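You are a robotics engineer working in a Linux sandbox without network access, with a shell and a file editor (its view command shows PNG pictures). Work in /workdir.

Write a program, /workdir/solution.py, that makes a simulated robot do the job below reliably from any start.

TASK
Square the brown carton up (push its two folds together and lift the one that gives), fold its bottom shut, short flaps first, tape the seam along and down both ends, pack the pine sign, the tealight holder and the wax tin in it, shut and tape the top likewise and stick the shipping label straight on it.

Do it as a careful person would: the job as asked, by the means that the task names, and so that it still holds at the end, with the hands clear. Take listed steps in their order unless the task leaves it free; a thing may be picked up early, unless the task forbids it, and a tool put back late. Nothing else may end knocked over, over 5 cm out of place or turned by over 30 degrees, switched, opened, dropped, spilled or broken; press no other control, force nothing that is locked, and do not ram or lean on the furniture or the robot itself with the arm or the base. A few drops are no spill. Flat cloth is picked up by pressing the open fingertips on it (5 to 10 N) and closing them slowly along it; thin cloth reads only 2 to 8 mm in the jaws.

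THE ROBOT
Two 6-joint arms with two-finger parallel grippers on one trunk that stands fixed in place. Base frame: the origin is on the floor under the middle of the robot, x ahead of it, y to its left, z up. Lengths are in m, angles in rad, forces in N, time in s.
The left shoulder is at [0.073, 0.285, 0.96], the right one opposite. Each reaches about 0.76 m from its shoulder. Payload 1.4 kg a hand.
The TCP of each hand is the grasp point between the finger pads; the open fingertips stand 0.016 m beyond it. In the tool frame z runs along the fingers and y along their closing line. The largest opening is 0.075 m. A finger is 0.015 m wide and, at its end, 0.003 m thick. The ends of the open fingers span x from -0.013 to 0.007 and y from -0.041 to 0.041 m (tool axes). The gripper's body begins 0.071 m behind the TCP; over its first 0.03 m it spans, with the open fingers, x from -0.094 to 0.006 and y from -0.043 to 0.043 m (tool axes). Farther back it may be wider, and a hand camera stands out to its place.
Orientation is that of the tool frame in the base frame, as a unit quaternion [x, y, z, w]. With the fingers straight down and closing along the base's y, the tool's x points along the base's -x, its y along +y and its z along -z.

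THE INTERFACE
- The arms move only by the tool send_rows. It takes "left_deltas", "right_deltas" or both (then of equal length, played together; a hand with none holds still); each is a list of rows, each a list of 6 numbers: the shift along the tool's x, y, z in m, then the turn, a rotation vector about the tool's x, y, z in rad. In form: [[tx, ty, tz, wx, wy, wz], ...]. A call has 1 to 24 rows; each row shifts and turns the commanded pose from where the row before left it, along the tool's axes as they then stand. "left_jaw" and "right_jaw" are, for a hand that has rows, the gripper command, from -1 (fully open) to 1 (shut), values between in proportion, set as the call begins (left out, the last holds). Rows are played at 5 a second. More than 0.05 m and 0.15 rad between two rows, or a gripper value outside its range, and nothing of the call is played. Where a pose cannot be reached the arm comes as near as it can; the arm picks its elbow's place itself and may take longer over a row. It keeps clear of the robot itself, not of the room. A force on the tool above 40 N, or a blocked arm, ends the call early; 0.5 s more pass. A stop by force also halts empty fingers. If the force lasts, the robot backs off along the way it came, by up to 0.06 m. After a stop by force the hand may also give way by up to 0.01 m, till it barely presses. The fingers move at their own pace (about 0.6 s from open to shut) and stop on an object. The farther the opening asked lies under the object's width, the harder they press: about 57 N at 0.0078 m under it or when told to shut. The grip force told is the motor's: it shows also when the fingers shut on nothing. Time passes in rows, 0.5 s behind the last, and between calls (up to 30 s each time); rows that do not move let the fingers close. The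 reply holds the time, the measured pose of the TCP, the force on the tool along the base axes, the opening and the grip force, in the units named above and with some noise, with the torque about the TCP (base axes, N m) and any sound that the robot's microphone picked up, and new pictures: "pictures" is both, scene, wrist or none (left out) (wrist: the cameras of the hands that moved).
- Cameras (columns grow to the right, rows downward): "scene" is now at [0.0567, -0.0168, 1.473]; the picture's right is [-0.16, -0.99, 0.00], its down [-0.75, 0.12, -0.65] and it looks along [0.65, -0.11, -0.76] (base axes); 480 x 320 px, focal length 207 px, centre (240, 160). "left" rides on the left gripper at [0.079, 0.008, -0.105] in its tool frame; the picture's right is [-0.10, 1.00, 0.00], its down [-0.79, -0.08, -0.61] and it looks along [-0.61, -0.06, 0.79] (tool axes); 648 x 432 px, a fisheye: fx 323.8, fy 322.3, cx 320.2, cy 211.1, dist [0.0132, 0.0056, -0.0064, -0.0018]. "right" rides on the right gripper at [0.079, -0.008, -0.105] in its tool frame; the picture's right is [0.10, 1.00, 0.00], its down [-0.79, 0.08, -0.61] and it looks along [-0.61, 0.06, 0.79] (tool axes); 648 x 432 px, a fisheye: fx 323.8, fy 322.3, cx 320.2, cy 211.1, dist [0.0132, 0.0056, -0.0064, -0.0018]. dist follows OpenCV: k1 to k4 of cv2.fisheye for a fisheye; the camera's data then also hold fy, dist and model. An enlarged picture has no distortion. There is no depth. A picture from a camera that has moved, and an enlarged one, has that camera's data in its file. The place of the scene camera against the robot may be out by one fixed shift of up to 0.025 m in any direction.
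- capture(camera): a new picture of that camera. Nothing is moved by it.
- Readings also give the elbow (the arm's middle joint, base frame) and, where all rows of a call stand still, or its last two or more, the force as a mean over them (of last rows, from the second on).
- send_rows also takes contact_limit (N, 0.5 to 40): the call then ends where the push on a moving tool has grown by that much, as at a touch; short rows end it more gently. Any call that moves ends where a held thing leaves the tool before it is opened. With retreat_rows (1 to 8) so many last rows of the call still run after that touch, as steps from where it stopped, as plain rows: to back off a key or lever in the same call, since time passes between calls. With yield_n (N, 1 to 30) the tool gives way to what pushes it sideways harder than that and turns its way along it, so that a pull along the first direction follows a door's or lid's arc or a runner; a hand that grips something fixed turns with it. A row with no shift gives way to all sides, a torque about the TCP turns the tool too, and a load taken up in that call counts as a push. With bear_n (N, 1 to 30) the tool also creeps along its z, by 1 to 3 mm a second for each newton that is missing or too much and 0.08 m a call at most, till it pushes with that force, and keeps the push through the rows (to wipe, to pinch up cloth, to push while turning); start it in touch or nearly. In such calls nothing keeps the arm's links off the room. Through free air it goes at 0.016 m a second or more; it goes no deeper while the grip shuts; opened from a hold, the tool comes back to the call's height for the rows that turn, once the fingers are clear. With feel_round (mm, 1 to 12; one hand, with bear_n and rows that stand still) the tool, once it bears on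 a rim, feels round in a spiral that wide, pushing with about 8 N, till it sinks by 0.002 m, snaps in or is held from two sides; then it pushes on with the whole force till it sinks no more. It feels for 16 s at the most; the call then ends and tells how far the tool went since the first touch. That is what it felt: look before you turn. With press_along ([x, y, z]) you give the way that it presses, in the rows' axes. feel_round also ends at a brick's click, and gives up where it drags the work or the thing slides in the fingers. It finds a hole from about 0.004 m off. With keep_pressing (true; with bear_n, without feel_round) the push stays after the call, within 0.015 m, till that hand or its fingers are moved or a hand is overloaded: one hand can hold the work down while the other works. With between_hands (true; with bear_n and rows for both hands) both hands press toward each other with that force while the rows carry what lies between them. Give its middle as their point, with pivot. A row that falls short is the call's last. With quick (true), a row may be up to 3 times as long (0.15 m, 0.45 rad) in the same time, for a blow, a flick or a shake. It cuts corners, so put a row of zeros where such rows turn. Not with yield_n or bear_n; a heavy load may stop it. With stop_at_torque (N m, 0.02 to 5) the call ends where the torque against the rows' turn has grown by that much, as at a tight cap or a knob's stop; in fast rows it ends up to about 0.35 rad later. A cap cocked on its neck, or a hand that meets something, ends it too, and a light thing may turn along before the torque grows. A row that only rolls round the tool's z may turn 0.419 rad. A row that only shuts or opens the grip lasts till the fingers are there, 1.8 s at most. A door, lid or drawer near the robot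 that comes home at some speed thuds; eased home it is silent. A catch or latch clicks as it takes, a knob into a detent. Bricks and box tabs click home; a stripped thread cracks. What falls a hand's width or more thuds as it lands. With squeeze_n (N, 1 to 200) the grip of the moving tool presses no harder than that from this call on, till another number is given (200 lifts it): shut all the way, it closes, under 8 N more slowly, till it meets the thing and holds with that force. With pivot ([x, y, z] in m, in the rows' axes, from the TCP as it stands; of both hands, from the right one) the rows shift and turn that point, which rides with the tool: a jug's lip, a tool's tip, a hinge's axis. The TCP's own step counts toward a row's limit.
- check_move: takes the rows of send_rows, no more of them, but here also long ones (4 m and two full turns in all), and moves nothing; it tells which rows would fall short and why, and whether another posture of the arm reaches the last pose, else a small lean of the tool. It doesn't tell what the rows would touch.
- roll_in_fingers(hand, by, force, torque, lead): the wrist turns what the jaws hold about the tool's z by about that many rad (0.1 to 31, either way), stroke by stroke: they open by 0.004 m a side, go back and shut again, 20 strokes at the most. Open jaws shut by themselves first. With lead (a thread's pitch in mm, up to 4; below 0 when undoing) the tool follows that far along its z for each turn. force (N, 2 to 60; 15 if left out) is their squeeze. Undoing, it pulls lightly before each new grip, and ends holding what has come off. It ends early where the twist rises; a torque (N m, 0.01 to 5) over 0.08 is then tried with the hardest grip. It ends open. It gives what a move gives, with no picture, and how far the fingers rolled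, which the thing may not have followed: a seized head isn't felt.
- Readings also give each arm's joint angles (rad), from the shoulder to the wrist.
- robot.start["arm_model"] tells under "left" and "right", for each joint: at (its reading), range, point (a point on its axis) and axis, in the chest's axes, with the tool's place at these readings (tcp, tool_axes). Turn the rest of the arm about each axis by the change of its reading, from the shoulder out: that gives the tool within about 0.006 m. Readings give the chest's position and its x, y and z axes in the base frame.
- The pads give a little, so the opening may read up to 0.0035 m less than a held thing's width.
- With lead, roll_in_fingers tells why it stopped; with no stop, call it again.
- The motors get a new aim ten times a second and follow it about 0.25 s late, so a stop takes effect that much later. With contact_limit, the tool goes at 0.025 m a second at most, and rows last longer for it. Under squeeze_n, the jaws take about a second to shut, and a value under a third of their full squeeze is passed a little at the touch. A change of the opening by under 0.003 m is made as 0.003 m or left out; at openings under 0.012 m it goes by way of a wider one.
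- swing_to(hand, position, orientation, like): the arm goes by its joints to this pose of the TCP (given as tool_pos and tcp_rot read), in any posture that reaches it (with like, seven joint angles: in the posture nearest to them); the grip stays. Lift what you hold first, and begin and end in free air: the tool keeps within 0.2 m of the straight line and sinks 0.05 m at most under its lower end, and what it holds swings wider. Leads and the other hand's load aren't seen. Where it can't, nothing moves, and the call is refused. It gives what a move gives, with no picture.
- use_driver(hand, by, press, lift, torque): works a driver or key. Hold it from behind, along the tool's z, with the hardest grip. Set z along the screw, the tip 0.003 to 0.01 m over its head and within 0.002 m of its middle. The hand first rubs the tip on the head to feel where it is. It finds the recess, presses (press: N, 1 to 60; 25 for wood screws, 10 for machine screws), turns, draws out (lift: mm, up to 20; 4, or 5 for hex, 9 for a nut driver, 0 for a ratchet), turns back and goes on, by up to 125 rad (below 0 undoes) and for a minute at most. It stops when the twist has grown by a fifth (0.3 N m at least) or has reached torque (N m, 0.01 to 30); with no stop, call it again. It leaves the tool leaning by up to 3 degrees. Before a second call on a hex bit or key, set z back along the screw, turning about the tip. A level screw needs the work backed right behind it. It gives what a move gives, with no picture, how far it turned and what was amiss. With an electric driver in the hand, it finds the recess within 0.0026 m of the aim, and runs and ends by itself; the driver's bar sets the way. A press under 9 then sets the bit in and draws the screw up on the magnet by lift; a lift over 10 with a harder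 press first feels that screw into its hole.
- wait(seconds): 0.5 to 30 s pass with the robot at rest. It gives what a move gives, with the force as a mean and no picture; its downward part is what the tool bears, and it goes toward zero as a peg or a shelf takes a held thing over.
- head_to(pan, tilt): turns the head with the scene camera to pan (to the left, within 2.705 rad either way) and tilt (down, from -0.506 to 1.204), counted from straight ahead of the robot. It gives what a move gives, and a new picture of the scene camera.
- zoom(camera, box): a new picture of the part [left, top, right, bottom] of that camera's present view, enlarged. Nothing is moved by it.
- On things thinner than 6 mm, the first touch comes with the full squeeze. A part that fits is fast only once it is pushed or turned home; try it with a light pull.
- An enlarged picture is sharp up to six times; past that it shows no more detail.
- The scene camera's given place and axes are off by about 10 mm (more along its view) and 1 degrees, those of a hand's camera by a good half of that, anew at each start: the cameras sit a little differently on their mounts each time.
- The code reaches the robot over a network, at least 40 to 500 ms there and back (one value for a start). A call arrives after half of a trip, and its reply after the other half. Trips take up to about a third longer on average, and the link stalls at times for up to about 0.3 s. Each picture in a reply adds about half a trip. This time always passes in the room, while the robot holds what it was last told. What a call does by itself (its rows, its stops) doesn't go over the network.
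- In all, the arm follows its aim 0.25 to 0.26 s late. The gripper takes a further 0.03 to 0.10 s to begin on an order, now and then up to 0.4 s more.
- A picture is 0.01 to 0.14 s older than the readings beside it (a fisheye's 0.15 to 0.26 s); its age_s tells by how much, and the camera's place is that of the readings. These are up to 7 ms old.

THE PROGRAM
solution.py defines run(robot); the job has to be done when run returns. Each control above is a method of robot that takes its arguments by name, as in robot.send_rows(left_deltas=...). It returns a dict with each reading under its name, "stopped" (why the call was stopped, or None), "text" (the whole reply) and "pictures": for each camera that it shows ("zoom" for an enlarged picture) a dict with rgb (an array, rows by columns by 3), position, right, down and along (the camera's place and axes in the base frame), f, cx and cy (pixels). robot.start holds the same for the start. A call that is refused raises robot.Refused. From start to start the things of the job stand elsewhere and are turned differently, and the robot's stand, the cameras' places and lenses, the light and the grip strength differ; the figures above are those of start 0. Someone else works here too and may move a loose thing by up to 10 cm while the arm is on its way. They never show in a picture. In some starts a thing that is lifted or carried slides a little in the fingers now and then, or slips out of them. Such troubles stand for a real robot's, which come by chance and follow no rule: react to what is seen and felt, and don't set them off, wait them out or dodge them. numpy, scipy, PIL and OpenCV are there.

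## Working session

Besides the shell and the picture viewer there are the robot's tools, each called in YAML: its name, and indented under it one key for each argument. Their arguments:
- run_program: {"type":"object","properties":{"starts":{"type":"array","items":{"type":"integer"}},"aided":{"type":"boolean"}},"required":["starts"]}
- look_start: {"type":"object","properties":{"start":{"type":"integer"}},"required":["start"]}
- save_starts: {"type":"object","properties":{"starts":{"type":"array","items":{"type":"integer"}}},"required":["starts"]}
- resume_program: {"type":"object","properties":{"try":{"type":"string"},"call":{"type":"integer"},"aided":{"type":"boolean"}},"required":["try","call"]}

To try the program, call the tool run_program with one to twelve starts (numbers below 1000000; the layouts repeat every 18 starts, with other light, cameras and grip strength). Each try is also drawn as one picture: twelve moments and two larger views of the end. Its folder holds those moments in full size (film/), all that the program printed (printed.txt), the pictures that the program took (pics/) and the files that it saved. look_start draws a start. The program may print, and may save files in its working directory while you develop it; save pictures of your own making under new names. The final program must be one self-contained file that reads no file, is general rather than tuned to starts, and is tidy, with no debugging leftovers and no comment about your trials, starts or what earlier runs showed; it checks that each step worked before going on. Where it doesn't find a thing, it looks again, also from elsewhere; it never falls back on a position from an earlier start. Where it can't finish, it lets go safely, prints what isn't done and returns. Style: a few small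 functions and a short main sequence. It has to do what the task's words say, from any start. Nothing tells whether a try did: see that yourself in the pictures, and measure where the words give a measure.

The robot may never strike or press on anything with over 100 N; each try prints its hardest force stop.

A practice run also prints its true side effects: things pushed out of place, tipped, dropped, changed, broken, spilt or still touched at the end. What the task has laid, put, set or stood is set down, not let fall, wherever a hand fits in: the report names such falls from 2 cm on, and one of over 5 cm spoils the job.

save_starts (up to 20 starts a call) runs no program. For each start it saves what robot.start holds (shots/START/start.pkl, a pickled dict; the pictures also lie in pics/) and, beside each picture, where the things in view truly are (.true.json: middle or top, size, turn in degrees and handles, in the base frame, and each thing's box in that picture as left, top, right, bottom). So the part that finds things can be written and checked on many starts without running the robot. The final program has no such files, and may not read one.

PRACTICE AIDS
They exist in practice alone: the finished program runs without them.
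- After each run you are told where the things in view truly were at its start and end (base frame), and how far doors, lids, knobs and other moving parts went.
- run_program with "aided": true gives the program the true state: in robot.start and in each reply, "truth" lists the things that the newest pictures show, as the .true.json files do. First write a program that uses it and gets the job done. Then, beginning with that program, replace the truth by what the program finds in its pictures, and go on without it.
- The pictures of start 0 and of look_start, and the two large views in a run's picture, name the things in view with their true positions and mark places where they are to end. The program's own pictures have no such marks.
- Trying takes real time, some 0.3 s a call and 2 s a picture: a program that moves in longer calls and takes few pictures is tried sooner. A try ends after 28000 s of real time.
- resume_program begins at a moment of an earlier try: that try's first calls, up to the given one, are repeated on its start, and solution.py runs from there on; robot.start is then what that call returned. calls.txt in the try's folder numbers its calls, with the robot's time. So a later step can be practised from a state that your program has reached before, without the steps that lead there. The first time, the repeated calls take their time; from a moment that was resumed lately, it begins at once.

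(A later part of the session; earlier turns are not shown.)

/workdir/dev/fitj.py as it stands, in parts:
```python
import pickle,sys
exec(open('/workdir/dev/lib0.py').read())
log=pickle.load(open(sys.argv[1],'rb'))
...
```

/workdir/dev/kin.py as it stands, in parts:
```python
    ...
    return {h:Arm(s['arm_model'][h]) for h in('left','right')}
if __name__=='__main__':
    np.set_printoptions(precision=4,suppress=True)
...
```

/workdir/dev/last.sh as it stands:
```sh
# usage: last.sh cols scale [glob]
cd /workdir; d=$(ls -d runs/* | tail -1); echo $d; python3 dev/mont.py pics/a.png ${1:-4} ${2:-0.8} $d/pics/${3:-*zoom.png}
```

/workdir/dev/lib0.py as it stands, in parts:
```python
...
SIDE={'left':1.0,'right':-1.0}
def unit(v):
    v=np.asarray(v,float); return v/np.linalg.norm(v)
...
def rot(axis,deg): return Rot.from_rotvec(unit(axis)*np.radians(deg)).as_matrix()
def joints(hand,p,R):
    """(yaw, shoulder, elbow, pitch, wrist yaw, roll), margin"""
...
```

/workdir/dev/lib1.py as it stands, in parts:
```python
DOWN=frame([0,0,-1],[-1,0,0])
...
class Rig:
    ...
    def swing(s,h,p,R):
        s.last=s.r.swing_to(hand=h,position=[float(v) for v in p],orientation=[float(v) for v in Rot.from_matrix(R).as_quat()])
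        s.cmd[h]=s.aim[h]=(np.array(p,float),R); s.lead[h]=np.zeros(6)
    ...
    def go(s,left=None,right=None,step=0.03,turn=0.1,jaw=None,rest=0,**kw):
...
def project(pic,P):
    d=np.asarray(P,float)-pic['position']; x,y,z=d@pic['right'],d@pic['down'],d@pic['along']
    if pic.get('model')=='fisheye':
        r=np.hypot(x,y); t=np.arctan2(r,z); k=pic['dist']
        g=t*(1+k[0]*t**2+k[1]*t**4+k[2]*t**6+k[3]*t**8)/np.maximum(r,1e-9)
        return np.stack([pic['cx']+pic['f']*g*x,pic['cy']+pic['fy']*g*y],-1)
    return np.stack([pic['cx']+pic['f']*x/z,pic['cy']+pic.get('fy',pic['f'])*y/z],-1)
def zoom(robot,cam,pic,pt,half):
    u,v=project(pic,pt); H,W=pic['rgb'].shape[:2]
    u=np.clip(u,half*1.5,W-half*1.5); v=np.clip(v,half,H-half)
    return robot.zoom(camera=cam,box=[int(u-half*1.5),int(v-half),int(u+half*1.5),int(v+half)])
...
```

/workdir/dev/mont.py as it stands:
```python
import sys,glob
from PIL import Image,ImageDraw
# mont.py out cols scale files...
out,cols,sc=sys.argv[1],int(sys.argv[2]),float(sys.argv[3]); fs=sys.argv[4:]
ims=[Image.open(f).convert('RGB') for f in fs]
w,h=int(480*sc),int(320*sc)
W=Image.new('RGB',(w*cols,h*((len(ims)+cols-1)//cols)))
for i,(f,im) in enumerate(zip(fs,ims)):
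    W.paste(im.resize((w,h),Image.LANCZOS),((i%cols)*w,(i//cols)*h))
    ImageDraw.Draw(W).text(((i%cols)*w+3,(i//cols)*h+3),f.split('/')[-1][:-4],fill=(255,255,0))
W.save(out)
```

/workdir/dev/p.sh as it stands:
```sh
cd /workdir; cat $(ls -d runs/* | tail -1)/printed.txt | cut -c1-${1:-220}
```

View /workdir/pics/a.png

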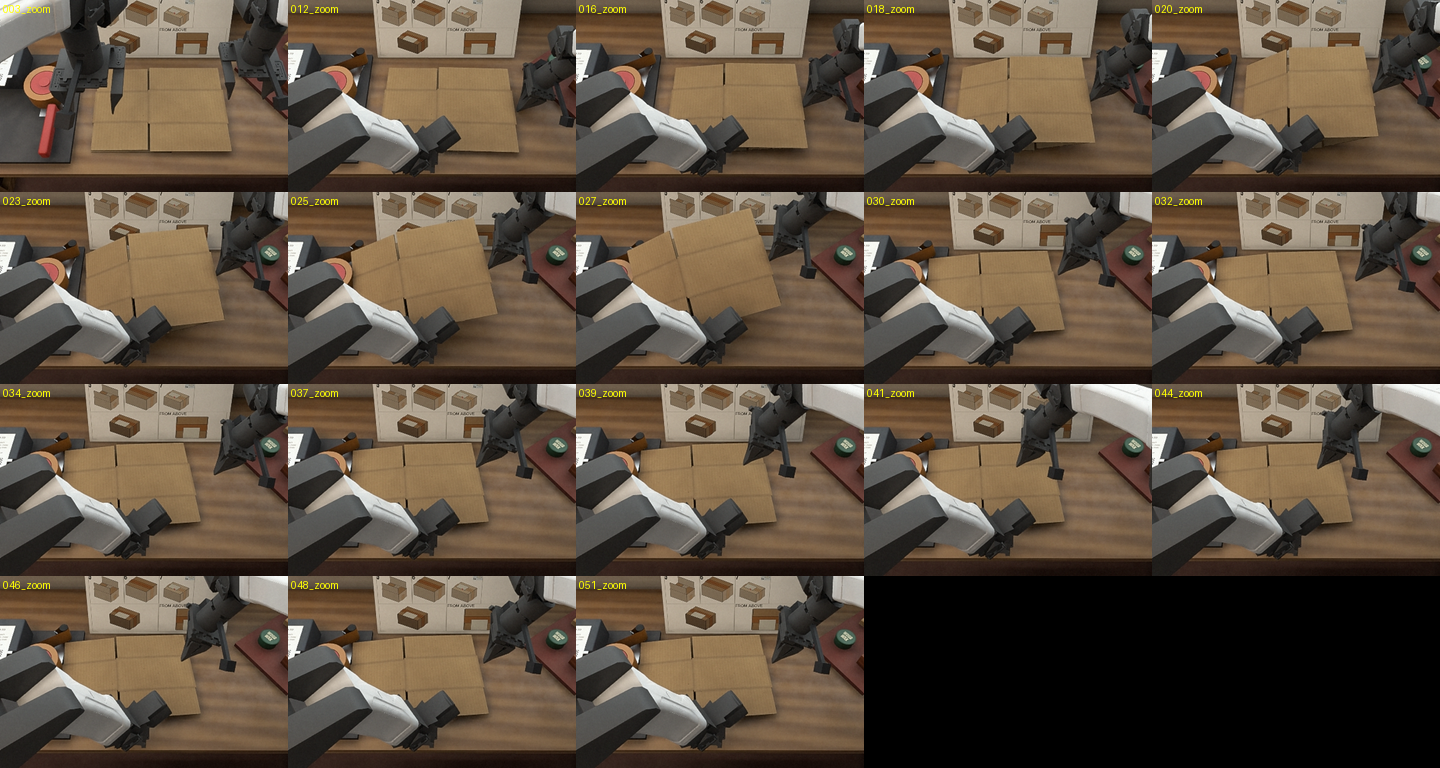

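```bash
cd /workdir; cat > dev/e8.py <<'EOF'
def look_pose(eye,target,xhint):
    al=unit(np.array(target)-eye); x=np.array(xhint,float); dn=unit(-(x-al*(x@al))); 
    C=np.column_stack([np.cross(dn,al),dn,al])
    K=np.column_stack([[-0.10,1,0],[-0.79,-0.08,-0.61],[-0.61,-0.06,0.79]]); u,_,v=np.linalg.svd(K); K=u@v
    R=C@K.T; return np.array(eye)-R@[0.079,0.008,-0.105],R
def run(robot):
    g=Rig(robot)
    for eye,tg,pts in [([0.47,0.23,0.99],[0.56,0.23,0.79],[([0.56,0.23,0.81],55),([0.44,0.26,0.81],110)]),
                   ([0.47,0.08,0.93],[0.56,0.22,0.79],[([0.56,0.22,0.79],70)]),
                   ([0.50,0.33,0.98],[0.57,0.24,0.79],[([0.56,0.24,0.79],55)]),
                   ([0.33,0.25,0.99],[0.40,0.25,0.79],[([0.38,0.25,0.79],100)])]:
        d=np.array(tg)-eye
        best=max((joints('left',*look_pose(np.array(eye),tg,[np.cos(a),np.sin(a),0]))[1]-0*abs(a),a) for a in np.radians(range(0,360,15)) if look_pose(np.array(eye),tg,[np.cos(a),np.sin(a),0])[0][2]>0.85)
        p,R=look_pose(np.array(eye),tg,[np.cos(best[1]),np.sin(best[1]),0]); print(best,p)
        g.swing('left',p+[0,0,0.02],R)
        r=g.go(left=(p,R),rest=3,pictures='wrist')
        for q,h in pts: zoom(robot,'left',r['pictures']['left'],q,h)
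EOF
cat dev/lib0.py dev/lib1.py dev/e8.py > solution.py
```

```text
(no output)
```

run_program:
  starts: [1]
  aided: true

```text
start 1: the program crashed; ended at 3 s after 4 calls; force stops 0; side effects: none; picture: runs/017_start1/film.png
truly, at the start (base frame, m): pine sign middle [0.591, -0.479, 0.764], turned -143.0 degrees; brown carton inside top [0.385, 0.045, 0.818], turned -90.0 degrees; tealight holder middle [0.481, -0.409, 0.775], turned -149.0 degrees; wax tin middle [0.562, -0.354, 0.769], turned -145.0 degrees; shipping label middle [0.505, 0.407, 0.83], turned -90.0 degrees; brown carton left bottom flap middle [0.345, 0.075, 0.748], turned to 0.0 degrees (shut 90.0, open 0.0); brown carton front bottom flap middle [0.341, 0.045, 0.742], turned to 0.0 degrees (shut 90.0, open 0.0); brown carton left wall middle [0.43, 0.075, 0.748], turned to 2.0 degrees (shut 90.0, open 0.0); red tape gun middle [0.434, 0.267, 0.784], turned 0.0 degrees; brown carton left top flap middle [0.515, 0.075, 0.748], turned to 0.0 degrees (shut 90.0, open 0.0); brown carton back bottom flap middle [0.341, -0.105, 0.751], turned to 0.0 degrees (shut 90.0, open 0.0); brown carton front top flap middle [0.519, 0.045, 0.742], turned to 0.0 degrees (shut 90.0, open 0.0); brown carton back wall middle [0.43, -0.105, 0.751], turned to 178.0 degrees (shut 90.0, open 0.0); brown carton right bottom flap middle [0.345, -0.135, 0.744], turned to -0.0 degrees (shut 90.0, open 0.0); black work board middle [0.44, 0.335, 0.747], turned -90.0 degrees; brown carton right wall middle [0.43, -0.135, 0.744], turned to 2.0 degrees (shut 90.0, open 0.0)
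truly, at the end (base frame, m): brown carton middle [0.43, 0.045, 0.742], turned -90.0 degrees; pine sign middle [0.591, -0.479, 0.764], turned -143.0 degrees; brown carton inside top [0.385, 0.045, 0.818], turned -90.0 degrees; tealight holder middle [0.481, -0.409, 0.775], turned -149.0 degrees; wax tin middle [0.562, -0.354, 0.769], turned -145.0 degrees; shipping label middle [0.505, 0.407, 0.83], turned -90.0 degrees; red tape gun middle [0.434, 0.267, 0.784], turned 0.0 degrees; black work board middle [0.44, 0.335, 0.747], turned -90.0 degrees; label feeder middle [0.531, 0.407, 0.792], turned -90.0 degrees; brown carton left top flap middle [0.515, 0.075, 0.748], turned to 0.0 degrees (shut 90.0, open 0.0); brown carton left wall middle [0.43, 0.075, 0.748], turned to 2.0 degrees (shut 90.0, open 0.0); brown carton front top flap middle [0.519, 0.045, 0.742], turned to 0.0 degrees (shut 90.0, open 0.0); brown carton left bottom flap middle [0.345, 0.075, 0.748], turned to 0.0 degrees (shut 90.0, open 0.0); brown carton front bottom flap middle [0.341, 0.045, 0.742], turned to 0.0 degrees (shut 90.0, open 0.0); carton leaflet middle [0.698, -0.03, 0.873], turned -90.0 degrees; brown carton back top flap middle [0.519, -0.105, 0.751], turned to 0.0 degrees (shut 90.0, open 0.0)
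truly, parts that move: brown carton left bottom flap turns from 90 (shut) to 0 (open) degrees: 0 at the start, 0 to 0 on the way, 0 at the end; brown carton front bottom flap turns from 90 (shut) to 0 (open) degrees: 0 at the start, 0 to 0 on the way, 0 at the end; brown carton left wall turns from 90 (shut) to 0 (open) degrees: 2 at the start, 2 to 2 on the way, 2 at the end; brown carton left top flap turns from 90 (shut) to 0 (open) degrees: 0 at the start, 0 to 0 on the way, 0 at the end; brown carton back bottom flap turns from 90 (shut) to 0 (open) degrees: 0 at the start, 0 to 0 on the way, 0 at the end; brown carton front top flap turns from 90 (shut) to 0 (open) degrees: 0 at the start, 0 to 0 on the way, 0 at the end; brown carton back wall turns from 90 (shut) to 0 (open) degrees: 178 at the start, 178 to 178 on the way, 178 at the end; brown carton right bottom flap turns from 90 (shut) to 0 (open) degrees: -0 at the start, -0 to -0 on the way, -0 at the end
(np.float64(0.7350946617092928), np.float64(4.4505895925855405)) [0.5239 0.2287 0.8699]
Traceback (most recent call last):
  File "solution.py", line 129, in run
    best=max((joints('left',*look_pose(np.array(eye),tg,[np.cos(a),np.sin(a),0]))[1]-0*abs(a),a) for a in np.radians(range(0,360,15)) if look_pose(np.array(eye),tg,[np.cos(a),np.sin(a),0])[0][2]>0.85)
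ValueError: max() iterable argument is empty
```

```bash
cd /workdir; dev/last.sh 3 1.2; ls $(ls -d runs/* | tail -1)/pics
```

```text
runs/017_start1
000_left.json
000_left.png
000_right.json
000_right.png
000_scene.json
000_scene.png
002_left.json
002_left.png
003_zoom.json
003_zoom.png
004_zoom.json
004_zoom.png
```

View /workdir/pics/a.png

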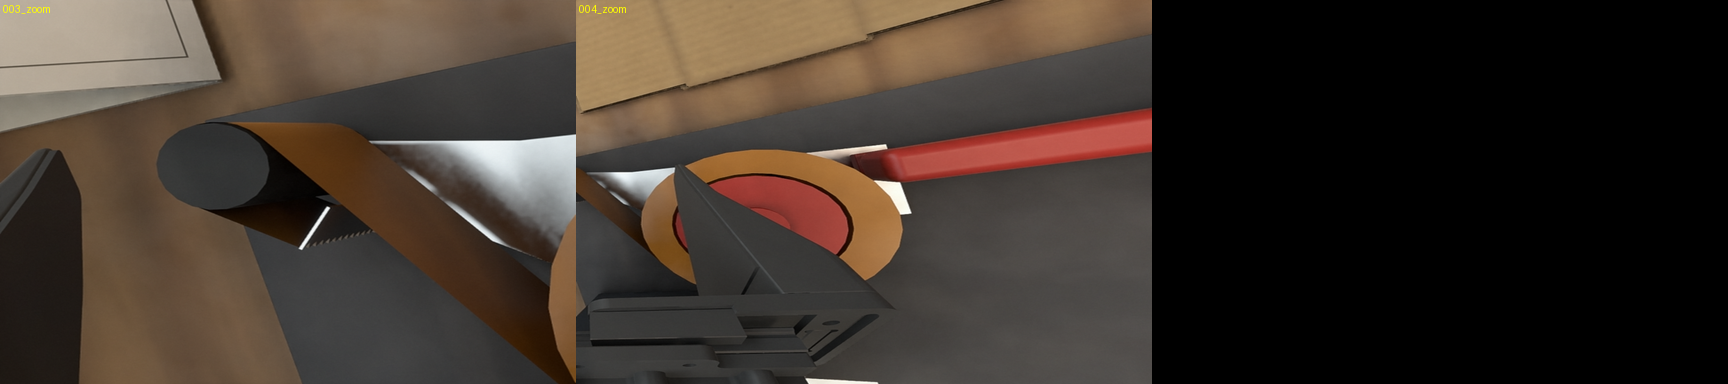

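```bash
cd /workdir; cat > dev/ortho.py <<'EOF'
import sys,json,numpy as np,cv2
sys.path.insert(0,'/workdir/dev')
exec(open('/workdir/dev/lib0.py').read()); exec(open('/workdir/dev/lib1.py').read())
def load(f):
    j=json.load(open(f[:-4]+'.json')); j={k:(np.array(v) if isinstance(v,list) else v) for k,v in j.items()}; j['rgb']=cv2.imread(f)[:,:,::-1]; return j
def ortho(pic,x0,x1,y0,y1,z,res):
    X,Y=np.meshgrid(np.arange(x1,x0,-res),np.arange(y1,y0,-res),indexing='ij')
    uv=project(pic,np.stack([X,Y,X*0+z],-1)).astype(np.float32)
    return cv2.remap(np.ascontiguousarray(pic['rgb']),uv[...,0]-0.5,uv[...,1]-0.5,cv2.INTER_CUBIC)
if __name__=='__main__':
    f=sys.argv[1]; a=list(map(float,sys.argv[2:8])); im=ortho(load(f),*a).copy()
    for x in np.arange(np.ceil(a[0]*50)/50,a[1],0.02):
        r=int((a[1]-x)/a[5]); cv2.line(im,(0,r),(12,r),(255,255,0)); cv2.putText(im,'%.2f'%x,(14,r+4),0,0.35,(255,255,0))
    for y in np.arange(np.ceil(a[2]*50)/50,a[3],0.02):
        r=int((a[3]-y)/a[5]); cv2.line(im,(r,0),(r,12),(255,255,0)); cv2.putText(im,'%.2f'%y,(r-12,24),0,0.35,(255,255,0))
    cv2.imwrite(sys.argv[8] if len(sys.argv)>8 else '/workdir/pics/a.png',im[:,:,::-1])
EOF
cat runs/017_start1/pics/003_zoom.json | head -30; python3 dev/ortho.py runs/017_start1/pics/002_left.png 0.25 0.62 0.17 0.36 0.811 0.0004 pics/a.png;  python3 dev/ortho.py runs/017_start1/pics/003_zoom.png 0.49 0.61 0.19 0.30 0.811 0.000125 pics/b.png; python3 -c "
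from PIL import Image
a=Image.open('pics/a.png');b=Image.open('pics/b.png');W=Image.new('RGB',(a.width+b.width,max(a.height,b.height)));W.paste(a,(0,0));W.paste(b,(a.width,0));W.save('pics/a.png')"
```

```text
{"position": [0.4687, 0.2308, 0.9872], "right": [-0.8823, 0.2486, -0.3997], "down": [0.2165, 0.9684, 0.1245], "along": [0.418, 0.0233, -0.9081], "f": 1228.1, "cx": 392.1, "cy": 344.4, "age_s": 0.255}
```

View /workdir/pics/a.png

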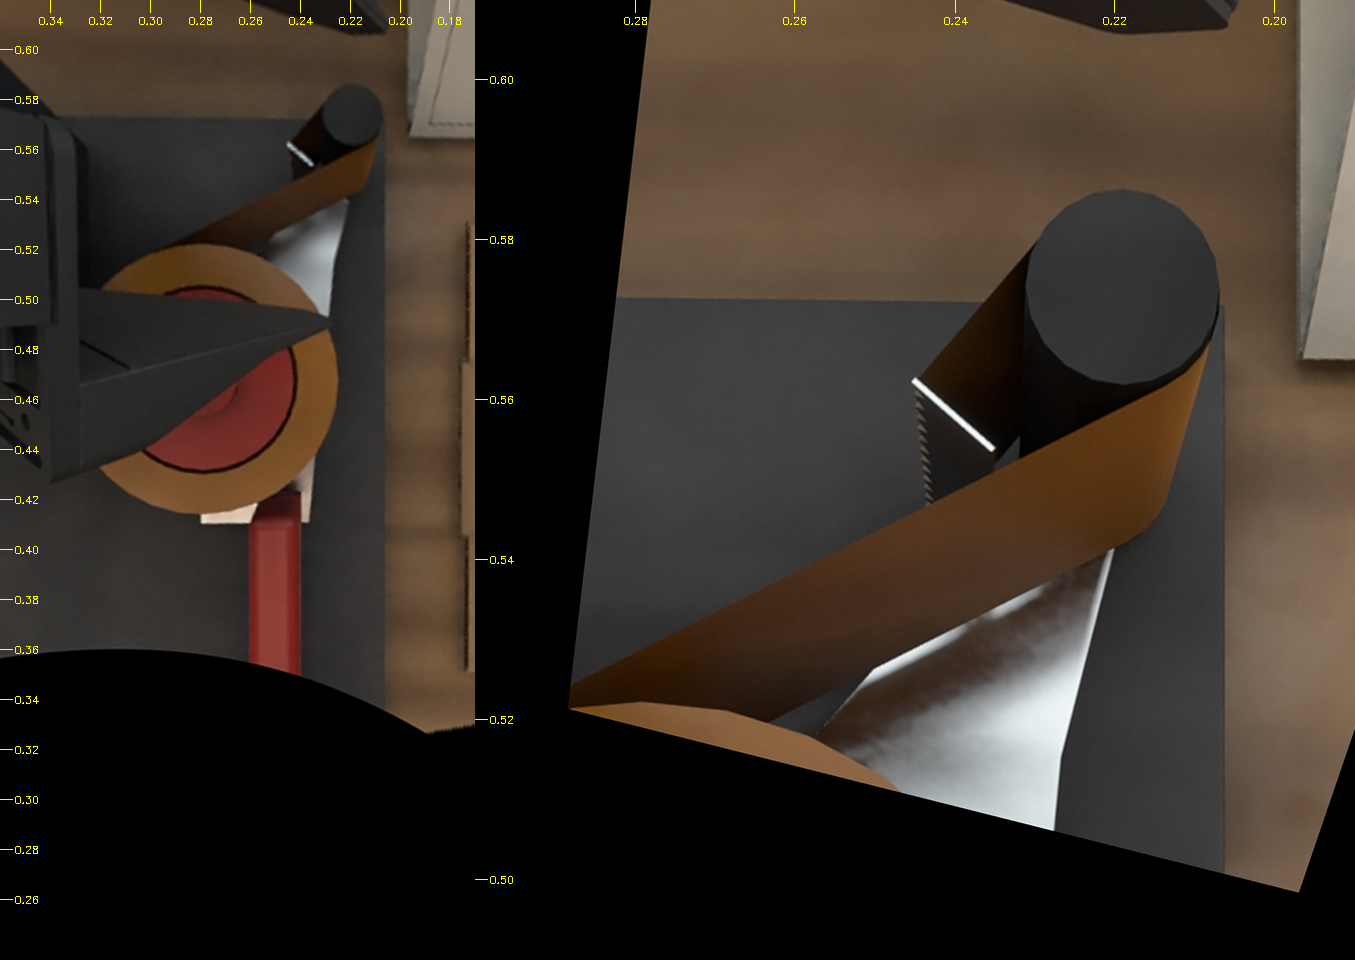

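```bash
cd /workdir; cat >> dev/lib1.py <<'EOF'
CAMK={'left':np.column_stack([[-0.10,1,0],[-0.79,-0.08,-0.61],[-0.61,-0.06,0.79]]),'right':np.column_stack([[0.10,1,0],[-0.79,0.08,-0.61],[-0.61,0.06,0.79]])}
def look_pose(h,eye,target,xhint):
    al=unit(np.array(target)-eye); x=np.array(xhint,float); dn=unit(-(x-al*(x@al)))
    C=np.column_stack([np.cross(dn,al),dn,al]); u,_,v=np.linalg.svd(CAMK[h]); R=C@(u@v).T
    return np.array(eye)-R@[0.079,0.008*SIDE[h],-0.105],R
EOF
cat > dev/e9.py <<'EOF'
import pickle
def run(robot):
    g=Rig(robot)
    robot.head_to(pan=0.0,tilt=1.2)
    for p,R in [([0.40,-0.1,0.92],DOWN),([0.42,-0.2,0.90],rot([0,0,1],-70)@rot([0,1,0],-20)@DOWN)]:
        g.swing('right',p,R); robot.capture(camera='right')
    p,R=look_pose('left',np.array([0.42,0.22,1.02]),[0.1,-0.05,0.85],[0,0,1]); print(joints('left',p,R))
    for R in [rot([0,0,1],a)@DOWN for a in (-120,80)]:
        print(joints('left',np.array([0.40,0.1,0.95]),R))
        try: g.swing('left',[0.40,0.1,0.95],R); robot.capture(camera='left')
        except robot.Refused as e: print(e)
    g.swing('right',[0.3,-0.45,0.98],DOWN)
    g.swing('left',[0.40,0.1,0.98],DOWN)
    out=[]
    for name,R in [('down',DOWN),('p45',rot([0,1,0],-45)@DOWN),('p25roll',rot([0,1,0],-25)@rot([0,0,1],90)@DOWN),('p25roll-',rot([0,1,0],-25)@rot([0,0,1],-90)@DOWN)]:
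        for z in (0.76,0.86,0.96):
            for y in (0.0,0.1,0.2,0.3):
                p0,R0=g.cmd['left']; a=np.array([0.42,y,z]); rows=[[*(R0.T@(a-p0)),*Rot.from_matrix(R0.T@R).as_rotvec()]]+[[*(R.T@[-0.015,0,0]),0,0,0]]*22
                r=robot.check_move(left_deltas=[[float(v) for v in q] for q in rows])
                print(name,z,y,r['text'][:230].replace('\n',' | '))
EOF
cat dev/lib0.py dev/lib1.py dev/e9.py > solution.py
```

```text
(no output)
```

run_program:
  starts: [4]
  aided: true

```text
start 4: the program ran to its end; ended at 30 s after 59 calls; force stops 0; side effects: none; picture: runs/018_start4/film.png
truly, at the start (base frame, m): pine sign middle [0.517, -0.491, 0.764], turned -33.0 degrees; brown carton inside top [0.453, -0.12, 0.818], turned -94.0 degrees; tealight holder middle [0.49, -0.618, 0.775], turned -39.0 degrees; wax tin middle [0.409, -0.562, 0.769], turned -35.0 degrees; shipping label middle [0.588, 0.34, 0.83], turned -95.0 degrees; brown carton left bottom flap middle [0.415, -0.087, 0.748], turned to 0.0 degrees (shut 90.0, open 0.0); brown carton front bottom flap middle [0.409, -0.117, 0.742], turned to 0.0 degrees (shut 90.0, open 0.0); brown carton left wall middle [0.499, -0.093, 0.748], turned to 2.0 degrees (shut 90.0, open 0.0); brown carton back bottom flap middle [0.399, -0.266, 0.751], turned to 0.0 degrees (shut 90.0, open 0.0); red work board middle [0.477, -0.548, 0.747], turned -35.0 degrees; brown carton right bottom flap middle [0.4, -0.297, 0.744], turned to -0.0 degrees (shut 90.0, open 0.0); brown carton left top flap middle [0.584, -0.099, 0.748], turned to 0.0 degrees (shut 90.0, open 0.0); brown carton back wall middle [0.487, -0.272, 0.751], turned to 178.0 degrees (shut 90.0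, open 0.0); red tape gun middle [0.504, 0.207, 0.784], turned -5.0 degrees; black work board middle [0.516, 0.274, 0.747], turned -95.0 degrees
truly, at the end (base frame, m): brown carton middle [0.497, -0.123, 0.742], turned -94.0 degrees; pine sign middle [0.517, -0.491, 0.764], turned -33.0 degrees; brown carton inside top [0.453, -0.12, 0.818], turned -94.0 degrees; tealight holder middle [0.49, -0.618, 0.775], turned -39.0 degrees; wax tin middle [0.409, -0.562, 0.769], turned -35.0 degrees; shipping label middle [0.588, 0.34, 0.83], turned -95.0 degrees; red tape gun middle [0.504, 0.207, 0.784], turned -5.0 degrees; brown carton right bottom flap middle [0.4, -0.297, 0.744], turned to -0.0 degrees (shut 90.0, open 0.0); brown carton left bottom flap middle [0.415, -0.087, 0.748], turned to 0.0 degrees (shut 90.0, open 0.0); red work board middle [0.477, -0.548, 0.747], turned -35.0 degrees; brown carton back bottom flap middle [0.399, -0.266, 0.751], turned to 0.0 degrees (shut 90.0, open 0.0); black work board middle [0.516, 0.274, 0.747], turned -95.0 degrees; brown carton left wall middle [0.499, -0.093, 0.748], turned to 2.0 degrees (shut 90.0, open 0.0); brown carton front bottom flap middle [0.409, -0.117, 0.742], turned to 0.0 degrees (shut 90.0, open 0.0); brown carton back wall middle [0.487, -0.272, 0.751], turned to 178.0 degrees (shut 90.0, open 0.0); brown carton left top flap middle [0.584, -0.099, 0.748], turned to 0.0 degrees (shut 90.0, open 0.0)
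truly, parts that move: brown carton left bottom flap turns from 90 (shut) to 0 (open) degrees: 0 at the start, 0 to 0 on the way, 0 at the end; brown carton front bottom flap turns from 90 (shut) to 0 (open) degrees: 0 at the start, 0 to 0 on the way, 0 at the end; brown carton left wall turns from 90 (shut) to 0 (open) degrees: 2 at the start, 2 to 2 on the way, 2 at the end; brown carton back bottom flap turns from 90 (shut) to 0 (open) degrees: 0 at the start, 0 to 0 on the way, 0 at the end; brown carton right bottom flap turns from 90 (shut) to 0 (open) degrees: -0 at the start, -0 to -0 on the way, -0 at the end; brown carton left top flap turns from 90 (shut) to 0 (open) degrees: 0 at the start, 0 to 0 on the way, 0 at the end; brown carton back wall turns from 90 (shut) to 0 (open) degrees: 178 at the start, 178 to 178 on the way, 178 at the end; brown carton back top flap turns from 90 (shut) to 0 (open) degrees: 0 at the start, 0 to 0 on the way, 0 at the end
eaches the last pose from here)
p25roll- 0.76 0.0 left hand would fall short: row 13, 14, 15, 16, 17, 18, 19, 20, 21, 22, 23 (row 13: the arm would meet the robot's body; short by 0.011 m and 0.0 rad; no clear posture reaches the last pose from here)
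p25roll- 0.76 0.1 left hand would fall short: row 13, 14, 15, 16, 17, 18, 19, 20, 21, 22, 23 (row 13: the arm would meet the robot's body; short by 0.011 m and 0.0 rad; no clear posture reaches the last pose from here)
p25roll- 0.76 0.2 left hand would fall short: row 13, 14, 15, 16, 17, 18, 19, 20, 21, 22, 23 (row 13: the arm would meet the robot's body; short by 0.01 m and 0.0 rad; no clear posture reaches the last pose from here)
p25roll- 0.76 0.3 left hand would fall short: row 13, 14, 15, 16, 17, 18, 19, 20, 21, 22, 23 (row 13: joint 3 at its end (1 is at the shoulder); short by 0.015 m and 0.0 rad; no clear posture reaches the last pose from here)
p25roll- 0.86 0.0 left hand would fall short: row 15, 16, 17, 18, 19, 20, 21, 22, 23 (row 15: the arm would meet the robot's body; short by 0.009 m and 0.0 rad; no clear posture reaches the last pose from here)
p25roll- 0.86 0.1 left hand would fall short: row 15, 16, 17, 18, 19, 20, 21, 22, 23 (row 15: the arm would meet the robot's body; short by 0.01 m and 0.0 rad; no clear posture reaches the last pose from here)
p25roll- 0.86 0.2 left hand would fall short: row 15, 16, 17, 18, 19, 20, 21, 22, 23 (row 15: the arm would meet the robot's body; short by 0.01 m and 0.0 rad; no clear posture reaches the last pose from here)
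p25roll- 0.86 0.3 left hand would fall short: row 15, 16, 17, 18, 19, 20, 21, 22, 23 (row 15: the arm would meet the robot's body; short by 0.011 m and 0.0 rad; no clear posture reaches the last pose from here)
p25roll- 0.96 0.0 every row is in reach
p25roll- 0.96 0.1 left hand would fall short: row 23 (row 23: the arm would meet the robot's body; short by 0.005 m and 0.0 rad; no clear posture reaches the last pose from here; it does with the tool turned by [0.0, 0.262, 0.0] rad about the base 
p25roll- 0.96 0.2 left hand would fall short: row 21, 22, 23 (row 21: the arm would meet the robot's body; short by 0.01 m and 0.0 rad; no clear posture reaches the last pose from here; it does with the tool turned by [0.0, 0.262, 0.0] rad about th
p25roll- 0.96 0.3 left hand would fall short: row 16, 17, 18, 19, 20, 21, 22, 23 (row 16: the arm would meet the robot's body; short by 0.005 m and 0.0 rad; no clear posture reaches the last pose from here)
```

```bash
cd /workdir; dev/last.sh 3 1.2 '0[0-9][1-9]*.png'; dev/p.sh 260 | head -20
```

```text
runs/018_start4
(array([-0.1578,  1.28  ,  1.3246, -3.772 , -0.8178,  0.2019]), np.float64(-2.2360434900358834))
(array([-0.6427,  0.4934,  1.3268,  1.3215,  0.    ,  1.4517]), np.float64(0.21454672433801503))
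(array([-0.4234,  0.4268,  1.4244,  1.2905,  0.    , -1.8197]), np.float64(0.23933208109127357))
down 0.76 0.0 left hand would fall short: row 18, 19, 20, 21, 22, 23 (row 18: the arm would meet the robot's body; short by 0.006 m and 0.0 rad; no clear posture reaches the last pose from here)
down 0.76 0.1 left hand would fall short: row 18, 19, 20, 21, 22, 23 (row 18: the arm would meet the robot's body; short by 0.006 m and 0.0 rad; no clear posture reaches the last pose from here)
down 0.76 0.2 left hand would fall short: row 17, 18, 19, 20, 21, 22, 23 (row 17: the arm would meet the robot's body; short by 0.014 m and 0.0 rad; no clear posture reaches the last pose from here)
down 0.76 0.3 left hand would fall short: row 16, 17, 18, 19, 20, 21, 22, 23 (row 16: the arm would meet the robot's body; short by 0.011 m and 0.0 rad; no clear posture reaches the last pose from here)
down 0.86 0.0 left hand would fall short: row 18, 19, 20, 21, 22, 23 (row 18: the arm would meet the robot's body; short by 0.005 m and 0.0 rad; no clear posture reaches the last pose from here)
down 0.86 0.1 left hand would fall short: row 18, 19, 20, 21, 22, 23 (row 18: the arm would meet the robot's body; short by 0.006 m and 0.0 rad; no clear posture reaches the last pose from here)
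down 0.86 0.2 left hand would fall short: row 18, 19, 20, 21, 22, 23 (row 18: the arm would meet the robot's body; short by 0.005 m and 0.0 rad; no clear posture reaches the last pose from here)
down 0.86 0.3 left hand would fall short: row 14, 15, 16, 17, 18, 19, 20, 21, 22, 23 (row 14: the arm would meet the robot's body; short by 0.004 m and 0.0 rad; no clear posture reaches the last pose from here)
down 0.96 0.0 left hand would fall short: row 1, 2, 3, 4 (row 1: joint 4 at its end (1 is at the shoulder); short by 0.093 m and 0.0 rad; another posture of the arm reaches the last pose)
down 0.96 0.1 every row is in reach
down 0.96 0.2 left hand would fall short: row 23 (row 23: the arm would meet the robot's body; short by 0.017 m and 0.0 rad; no clear posture reaches the last pose from here)
down 0.96 0.3 left hand would fall short: row 19, 20, 21, 22, 23 (row 19: the arm would meet the robot's body; short by 0.005 m and 0.0 rad; no clear posture reaches the last pose from here)
p45 0.76 0.0 left hand would fall short: row 8, 9, 10, 11, 12, 13, 14, 15, 16, 17, 18, 19, 20, 21, 22, 23 (row 8: the arm would meet the robot's body; short by 0.005 m and 0.0 rad; no clear posture reaches the last pose from here)
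p45 0.76 0.1 left hand would fall short: row 8, 9, 10, 11, 12, 13, 14, 15, 16, 17, 18, 19, 20, 21, 22, 23 (row 8: the arm would meet the robot's body; short by 0.005 m and 0.0 rad; no clear posture reaches the last pose from here)
p45 0.76 0.2 left hand would fall short: row 8, 9, 10, 11, 12, 13, 14, 15, 16, 17, 18, 19, 20, 21, 22, 23 (row 8: the arm would meet the robot's body; short by 0.005 m and 0.0 rad; no clear posture reaches the last pose from here)
p45 0.76 0.3 left hand would fall short: row 8, 9, 10, 11, 12, 13, 14, 15, 16, 17, 18, 19, 20, 21, 22, 23 (row 8: the arm would meet the robot's body; short by 0.005 m and 0.0 rad; no clear posture reaches the last pose from here)
p45 0.86 0.0 left hand would fall short: row 18, 19, 20, 21, 22, 23 (row 18: the arm would meet the robot's body; short by 0.009 m and 0.0 rad; no clear posture reaches the last pose from here)
```

View /workdir/pics/a.png

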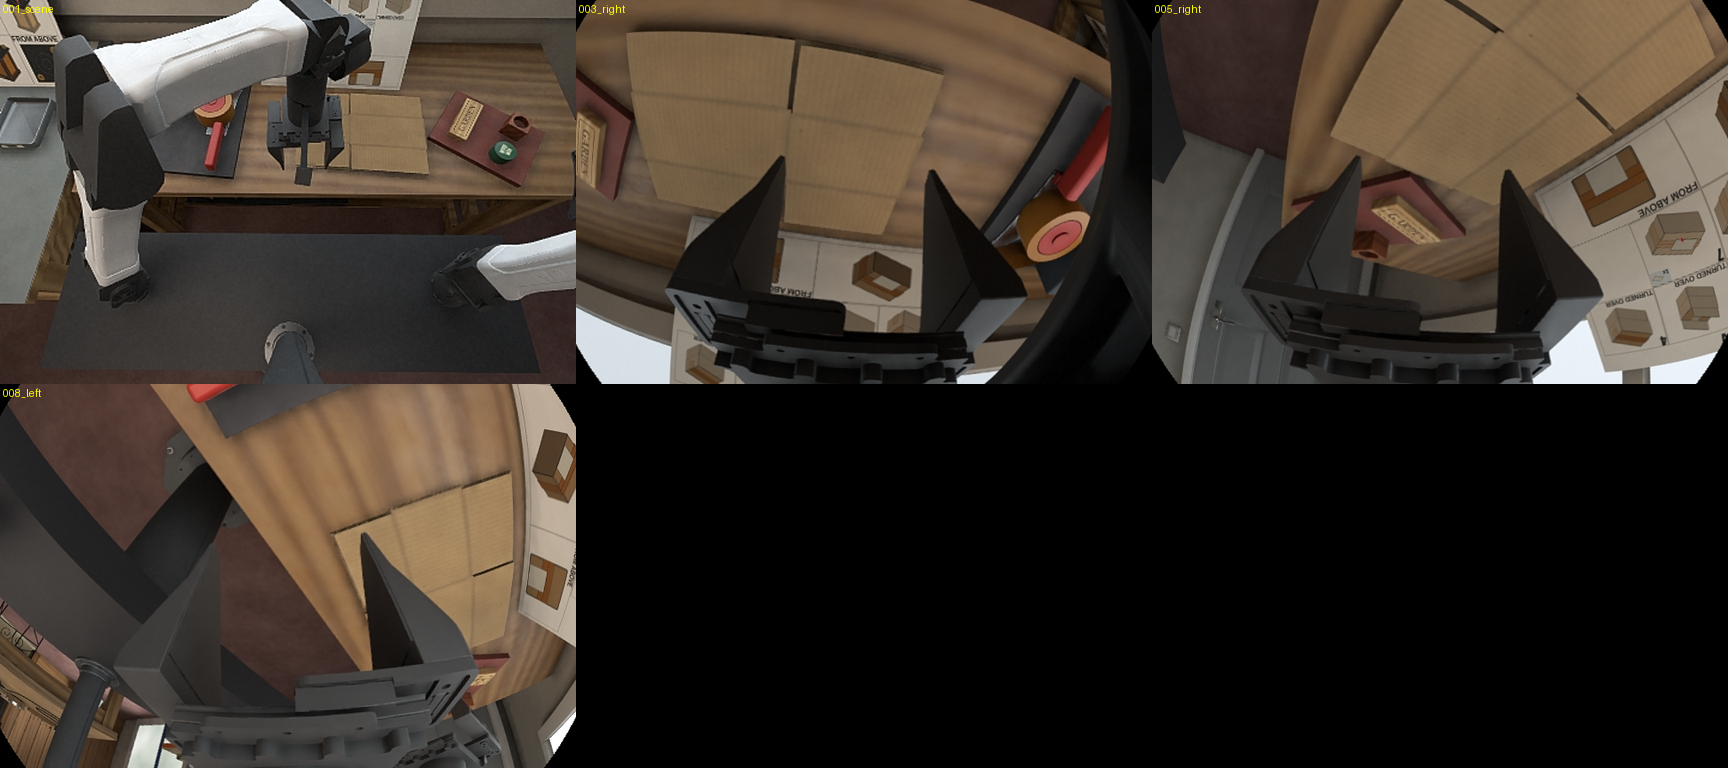

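```bash
cd /workdir; python3 - <<'EOF'
import re,sys
sys.argv=['x']
exec(open('dev/ortho.py').read().split("if __name__")[0])
for l in open('runs/018_start4/printed.txt'):
    m=re.match(r"(\S+) (\S+) (\S+) left.*\(row (\d+): (.*?); short by ([\d.]+)",l)
    if m: print(m[1],m[2],m[3],round(0.42-(int(m[4])-1)*0.015+float(m[6]),3),m[5][:12],end=' | ')
p=load('runs/018_start4/pics/001_scene.png')
print()
for u,v in [(100,195),(240,195),(420,196),(33,305),(450,310),(240,285)]:
    d=p['along']+p['right']*(u-p['cx'])/p['f']+p['down']*(v-p['cy'])/p['f']
    print([ (p['position']+d*(z-p['position'][2])/d[2]).round(3) for z in (0.88,0.893)])
EOF
```

```text
down 0.76 0.0 0.171 the arm woul | down 0.76 0.1 0.171 the arm woul | down 0.76 0.2 0.194 the arm woul | down 0.76 0.3 0.206 the arm woul | down 0.86 0.0 0.17 the arm woul | down 0.86 0.1 0.171 the arm woul | down 0.86 0.2 0.17 the arm woul | down 0.86 0.3 0.229 the arm woul | down 0.96 0.0 0.513 joint 4 at i | down 0.96 0.2 0.107 the arm woul | down 0.96 0.3 0.155 the arm woul | p45 0.76 0.0 0.32 the arm woul | p45 0.76 0.1 0.32 the arm woul | p45 0.76 0.2 0.32 the arm woul | p45 0.76 0.3 0.32 the arm woul | p45 0.86 0.0 0.174 the arm woul | p45 0.86 0.1 0.174 the arm woul | p45 0.86 0.2 0.259 the arm woul | p45 0.86 0.3 0.264 the arm woul | p45 0.96 0.0 0.144 the arm woul | p45 0.96 0.1 0.113 the arm woul | p45 0.96 0.2 0.137 the arm woul | p45 0.96 0.3 0.289 the arm woul | p25roll 0.76 0.0 0.443 joint 6 at i | p25roll 0.76 0.1 0.39 joint 6 at i | p25roll 0.76 0.2 0.25 the arm woul | p25roll 0.76 0.3 0.255 joint 3 at i | p25roll 0.86 0.0 0.435 joint 6 at i | p25roll 0.86 0.1 0.39 joint 6 at i | p25roll 0.86 0.2 0.225 joint 6 at i | p25roll 0.86 0.3 0.221 the arm woul | p25roll 0.96 0.0 0.431 joint 6 at i | p25roll 0.96 0.1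 0.39 joint 6 at i | p25roll 0.96 0.2 0.225 joint 6 at i | p25roll 0.96 0.3 0.202 the arm woul | p25roll- 0.76 0.0 0.251 the arm woul | p25roll- 0.76 0.1 0.251 the arm woul | p25roll- 0.76 0.2 0.25 the arm woul | p25roll- 0.76 0.3 0.255 joint 3 at i | p25roll- 0.86 0.0 0.219 the arm woul | p25roll- 0.86 0.1 0.22 the arm woul | p25roll- 0.86 0.2 0.22 the arm woul | p25roll- 0.86 0.3 0.221 the arm woul | p25roll- 0.96 0.1 0.095 the arm woul | p25roll- 0.96 0.2 0.13 the arm woul | p25roll- 0.96 0.3 0.2 the arm woul | 
[array([0.155, 0.331, 0.88 ]), array([0.152, 0.323, 0.893])]
[array([ 0.154, -0.   ,  0.88 ]), array([ 0.151, -0.   ,  0.893])]
[array([ 0.151, -0.426,  0.88 ]), array([ 0.148, -0.416,  0.893])]
[array([-0.071,  0.419,  0.88 ]), array([-0.069,  0.41 ,  0.893])]
[array([-0.082, -0.423,  0.88 ]), array([-0.079, -0.413,  0.893])]
[array([-0.036, -0.   ,  0.88 ]), array([-0.035, -0.   ,  0.893])]
```

```bash
cd /workdir; cat > dev/s1.py <<'EOF'
exec(open('/workdir/dev/lib0.py').read()); exec(open('/workdir/dev/lib1.py').read())
Zv=np.array([0,0,1.])
def gun_tcp(roller,T,gam,beta,rev=False,L=0.195):
    g,b=np.radians(gam),np.radians(beta)
    n=-np.cos(g)*Zv-np.sin(g)*T; t=np.cos(g)*T-np.sin(g)*Zv; a=np.cross(t,n)
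    z=np.cos(b)*n-np.sin(b)*a; y=t if rev else -t
    return roller-L*n-0.033*t,np.column_stack([np.cross(y,z),y,z])
def clear(h,p,R):
    q,m=joints(h,p,R); w=p-0.1662*R[:,2]-0.044*R[:,0]
    for P,r in((w,0.05),(w+0.05*R[:,0],0.04),(p+R@[0.085,0,-0.11],0.02),(p+R@[-0.044,0,-0.09],0.05)):
        d=np.hypot(max(P[0]-0.15,0),max(0.86-P[2],P[2]-0.893,0))-r
        m=min(m,d*10)
    m=min(m,(np.hypot(w[0]-0.06,w[1]-0.3*SIDE[h])-0.13)*10)
    return m
def path(c,T,H,g0,g1,g2):
    return [(c-0.12*T+Zv*(H-0.05),g0),(c-0.12*T+Zv*(H+0.015),g0),(c+Zv*(H+0.012),(g0+g1)/2),(c+0.108*T+Zv*(H+0.012),g1),(c+0.135*T+Zv*(H-0.05),g2)]
if __name__=='__main__':
  for hand,rev in(('left',False),('left',True),('right',False),('right',True)):
   for gs in((0,0,0),(10,10,10),(10,50,65)):
    print(hand,'rev' if rev else 'nat',gs)
    for beta in (45,60,75,90):
        s=''
        for H in (0.845,0.92):
            for cx in (0.32,0.38,0.44):
                c=np.array([cx,-0.02,0]); res=[]
                for psi in range(0,360,5):
                    T=np.array([np.cos(np.radians(psi)),np.sin(np.radians(psi)),0])
                    res.append((min(clear(hand,*gun_tcp(p,T,g,beta,rev)) for p,g in path(c,T,H,*gs)),psi))
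                ok=[r[1] for r in res if r[0]>0.05]
                s+=' | %5.2f@%3d %s'%(*max(res),('%3d-%3d'%(min(ok),max(ok)) if ok else '   -   '))
        print('  b',beta,s)
EOF
python3 dev/s1.py
```

```text
left nat (0, 0, 0)
  b 45  |  0.07@340 335-340 |  0.03@345    -    | -0.16@355    -    | -0.14@345    -    | -0.21@350    -    | -0.33@  0    -   
  b 60  |  0.23@335 335-340 |  0.08@340 340-340 | -0.05@350    -    |  0.06@340 340-340 | -0.16@345    -    | -0.27@355    -   
  b 75  |  0.23@335 100-335 |  0.21@340 340-340 | -0.08@345    -    |  0.11@335 335-335 | -0.05@340    -    | -0.28@345    -   
  b 90  | -1.08@105    -    | -1.08@340    -    | -1.08@120    -    | -1.08@105    -    | -1.08@340    -    | -1.08@120    -   
left nat (10, 10, 10)
  b 45  |  0.17@100 100-100 | -0.07@105    -    | -0.25@105    -    | -0.13@ 95    -    | -0.24@ 95    -    | -0.39@ 95    -   
  b 60  |  0.20@100 100-105 |  0.07@105 105-105 | -0.17@105    -    | -0.05@ 95    -    | -0.14@100    -    | -0.33@100    -   
  b 75  |  0.22@105 100-105 |  0.01@110    -    | -0.21@110    -    |  0.07@100 100-100 | -0.13@105    -    | -0.29@110    -   
  b 90  | -0.91@105    -    | -0.91@110    -    | -0.91@120    -    | -0.91@105    -    | -0.91@110    -    | -0.91@120    -   
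left nat (10, 50, 65)
  b 45  | -0.41@ 95    -    | -0.22@ 95    -    | -0.15@100    -    | -0.41@ 95    -    | -0.22@ 95    -    | -0.30@ 95    -   
  b 60  | -0.28@ 80    -    | -0.24@ 85    -    | -0.16@ 95    -    | -0.21@ 85    -    | -0.10@ 95    -    | -0.15@100    -   
  b 75  | -0.44@115    -    | -0.35@115    -    | -0.46@ 90    -    | -0.24@ 85    -    | -0.19@100    -    | -0.13@105    -   
  b 90  | -0.91@355    -    | -0.91@355    -    | -0.91@120    -    | -0.91@105    -    | -0.91@110    -    | -0.91@120    -   
left rev (0, 0, 0)
  b 45  |  0.82@ 35   0-355 |  0.81@ 40   0- 65 |  0.56@ 45  20- 60 |  0.49@ 35   5- 55 |  0.31@ 40  25- 50 |  0.04@ 45    -   
  b 60  |  0.62@355   0-355 |  0.74@ 10   0-355 |  0.96@ 50   5- 80 |  0.95@ 35   0-355 |  0.93@ 40   5- 70 |  0.67@ 45  20- 65
  b 75  |  0.35@350   0-355 |  0.58@ 75   0-355 |  0.86@ 55   0-355 |  0.87@ 35   0-355 |  0.97@ 40   0-355 |  1.13@ 45   0- 80
  b 90  |  0.23@ 85  75-355 |  0.41@ 65   0-355 |  0.51@ 45   0-355 |  0.61@ 35   0-355 |  0.72@ 40   0-355 |  0.83@ 45   0-355
left rev (10, 10, 10)
  b 45  |  0.84@ 50   5- 95 |  0.81@ 50  20- 85 |  0.52@ 55  35- 75 |  0.51@ 45  25- 70 |  0.30@ 50  40- 60 |  0.01@ 55    -   
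  b 60  |  0.66@ 10   0-355 |  0.80@ 70   5-100 |  1.11@ 55  20- 95 |  0.97@ 45   5- 85 |  0.89@ 45  15- 85 |  0.62@ 50  30- 75
  b 75  |  0.39@  0   0-355 |  0.59@ 20   0-355 |  0.93@ 50   5-105 |  0.85@ 40   0-355 |  0.98@ 50   0- 95 |  1.13@ 55  10- 95
  b 90  |  0.24@355   0-355 |  0.45@ 55   0-355 |  0.52@ 50   0-355 |  0.61@ 40   0-355 |  0.73@ 45   0-355 |  0.84@ 50   0-355
left rev (10, 50, 65)
  b 45  |  0.33@ 80  45- 90 |  0.35@ 75  55- 85 |  0.32@ 65  60- 75 |  0.28@ 60  50- 70 |  0.19@ 55  55- 60 | -0.07@ 60    -   
  b 60  |  0.41@ 75  35- 85 |  0.50@ 75  40- 90 |  0.55@ 75  50- 95 |  0.44@ 75  35- 85 |  0.46@ 70  40- 85 |  0.40@ 65  50- 75
  b 75  |  0.27@ 60  15- 70 |  0.50@ 55  25- 80 |  0.60@ 60  40- 85 |  0.54@ 60  20- 80 |  0.63@ 65  30- 90 |  0.70@ 70  40- 95
  b 90  |  0.12@  5   5- 10 |  0.42@ 30  20- 60 |  0.50@ 45  30- 70 |  0.55@ 35   5- 75 |  0.61@ 40  20- 85 |  0.68@ 45  30- 95
right nat (0, 0, 0)
  b 45  |  0.17@ 75  75- 75 |  0.11@ 70  70- 70 | -0.10@ 70    -    | -0.07@ 80    -    | -0.26@ 80    -    | -0.27@ 75    -   
  b 60  |  0.32@ 75  70-195 |  0.15@ 70  65- 70 |  0.06@ 65  65- 65 |  0.03@ 80    -    | -0.04@ 70    -    | -0.18@ 70    -   
  b 75  |  0.23@ 75  70-200 |  0.23@ 65  65- 65 | -0.00@ 60    -    |  0.21@ 75  75- 75 | -0.04@ 70    -    | -0.19@ 65    -   
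  b 90  | -1.08@200    -    | -1.08@ 65    -    | -1.08@195    -    | -1.08@200    -    | -1.08@ 65    -    | -1.08@195    -   
right nat (10, 10, 10)
  b 45  |  0.26@200 195-205 |  0.07@190 190-190 | -0.14@180    -    | -0.03@195    -    | -0.11@185    -    | -0.29@175    -   
  b 60  |  0.38@200  80-205 |  0.14@195 190-195 | -0.02@185    -    |  0.12@195 195-195 | -0.02@190    -    | -0.21@180    -   
  b 75  |  0.23@200  75-205 |  0.23@195 195-195 | -0.04@190    -    |  0.20@200 200-200 | -0.04@195    -    | -0.24@185    -   
  b 90  | -0.91@200    -    | -0.91@195    -    | -0.91@195    -    | -0.91@200    -    | -0.91@195    -    | -0.91@195    -   
right nat (10, 50, 65)
  b 45  | -0.33@220    -    | -0.31@185    -    | -0.22@180    -    | -0.62@215    -    | -0.31@185    -    | -0.24@175    -   
  b 60  | -0.33@180    -    | -0.33@170    -    | -0.33@170    -    | -0.32@180    -    | -0.14@180    -    | -0.11@175    -   
  b 75  | -0.44@210    -    | -0.35@205    -    | -0.36@195    -    | -0.26@180    -    | -0.20@180    -    | -0.14@180    -   
  b 90  | -0.91@165    -    | -0.91@165    -    | -0.91@195    -    | -0.91@200    -    | -0.91@195    -    | -0.91@195    -   
right rev (0, 0, 0)
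  b 45  |  0.83@130  80-175 |  0.83@125  80-160 |  0.72@120  90-145 |  0.51@130 100-160 |  0.49@125 100-140 |  0.19@120 115-125
  b 60  |  0.64@165  75-190 |  0.82@145  70-175 |  1.12@125  75-160 |  0.93@130  85-175 |  0.96@125  85-160 |  0.81@120  90-145
  b 75  |  0.38@175  75-195 |  0.60@135  65-185 |  0.84@125  65-170 |  0.78@135  80-185 |  0.89@130  75-175 |  1.05@125  75-165
  b 90  |  0.17@185  80-190 |  0.45@130  75-190 |  0.48@125  65-185 |  0.52@135  80-190 |  0.64@130  75-190 |  0.80@125  65-180
right rev (10, 10, 10)
  b 45  |  0.83@150 100-200 |  0.84@140 100-180 |  0.72@130 105-160 |  0.52@145 115-175 |  0.48@135 120-160 |  0.19@130 125-135
  b 60  |  0.61@160  85-205 |  0.75@110  85-190 |  1.08@130  90-175 |  0.94@145  95-190 |  0.96@135 100-175 |  0.79@130 100-160
  b 75  |  0.34@ 95  80-205 |  0.54@115  75-195 |  0.85@130  75-185 |  0.79@140  85-195 |  0.91@135  85-185 |  1.06@130  85-175
  b 90  |  0.16@ 90  80-195 |  0.46@135  75-190 |  0.49@130  65-185 |  0.54@140  80-195 |  0.65@135  75-190 |  0.80@130  65-185
right rev (10, 50, 65)
  b 45  |  0.02@190    -    |  0.02@180    -    |  0.02@160    -    |  0.27@165 150-175 |  0.27@145 140-160 |  0.04@135    -   
  b 60  | -0.14@185    -    | -0.14@185    -    |  0.01@120    -    |  0.32@170 135-185 |  0.42@160 130-175 |  0.43@145 125-160
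  b 75  | -0.20@180    -    | -0.10@110    -    | -0.01@110    -    |  0.44@160 115-180 |  0.47@160 110-175 |  0.51@135 110-170
  b 90  | -0.28@ 90    -    | -0.06@ 95    -    |  0.05@100    -    |  0.33@145 100-170 |  0.45@115 100-165 |  0.51@110 105-165
```

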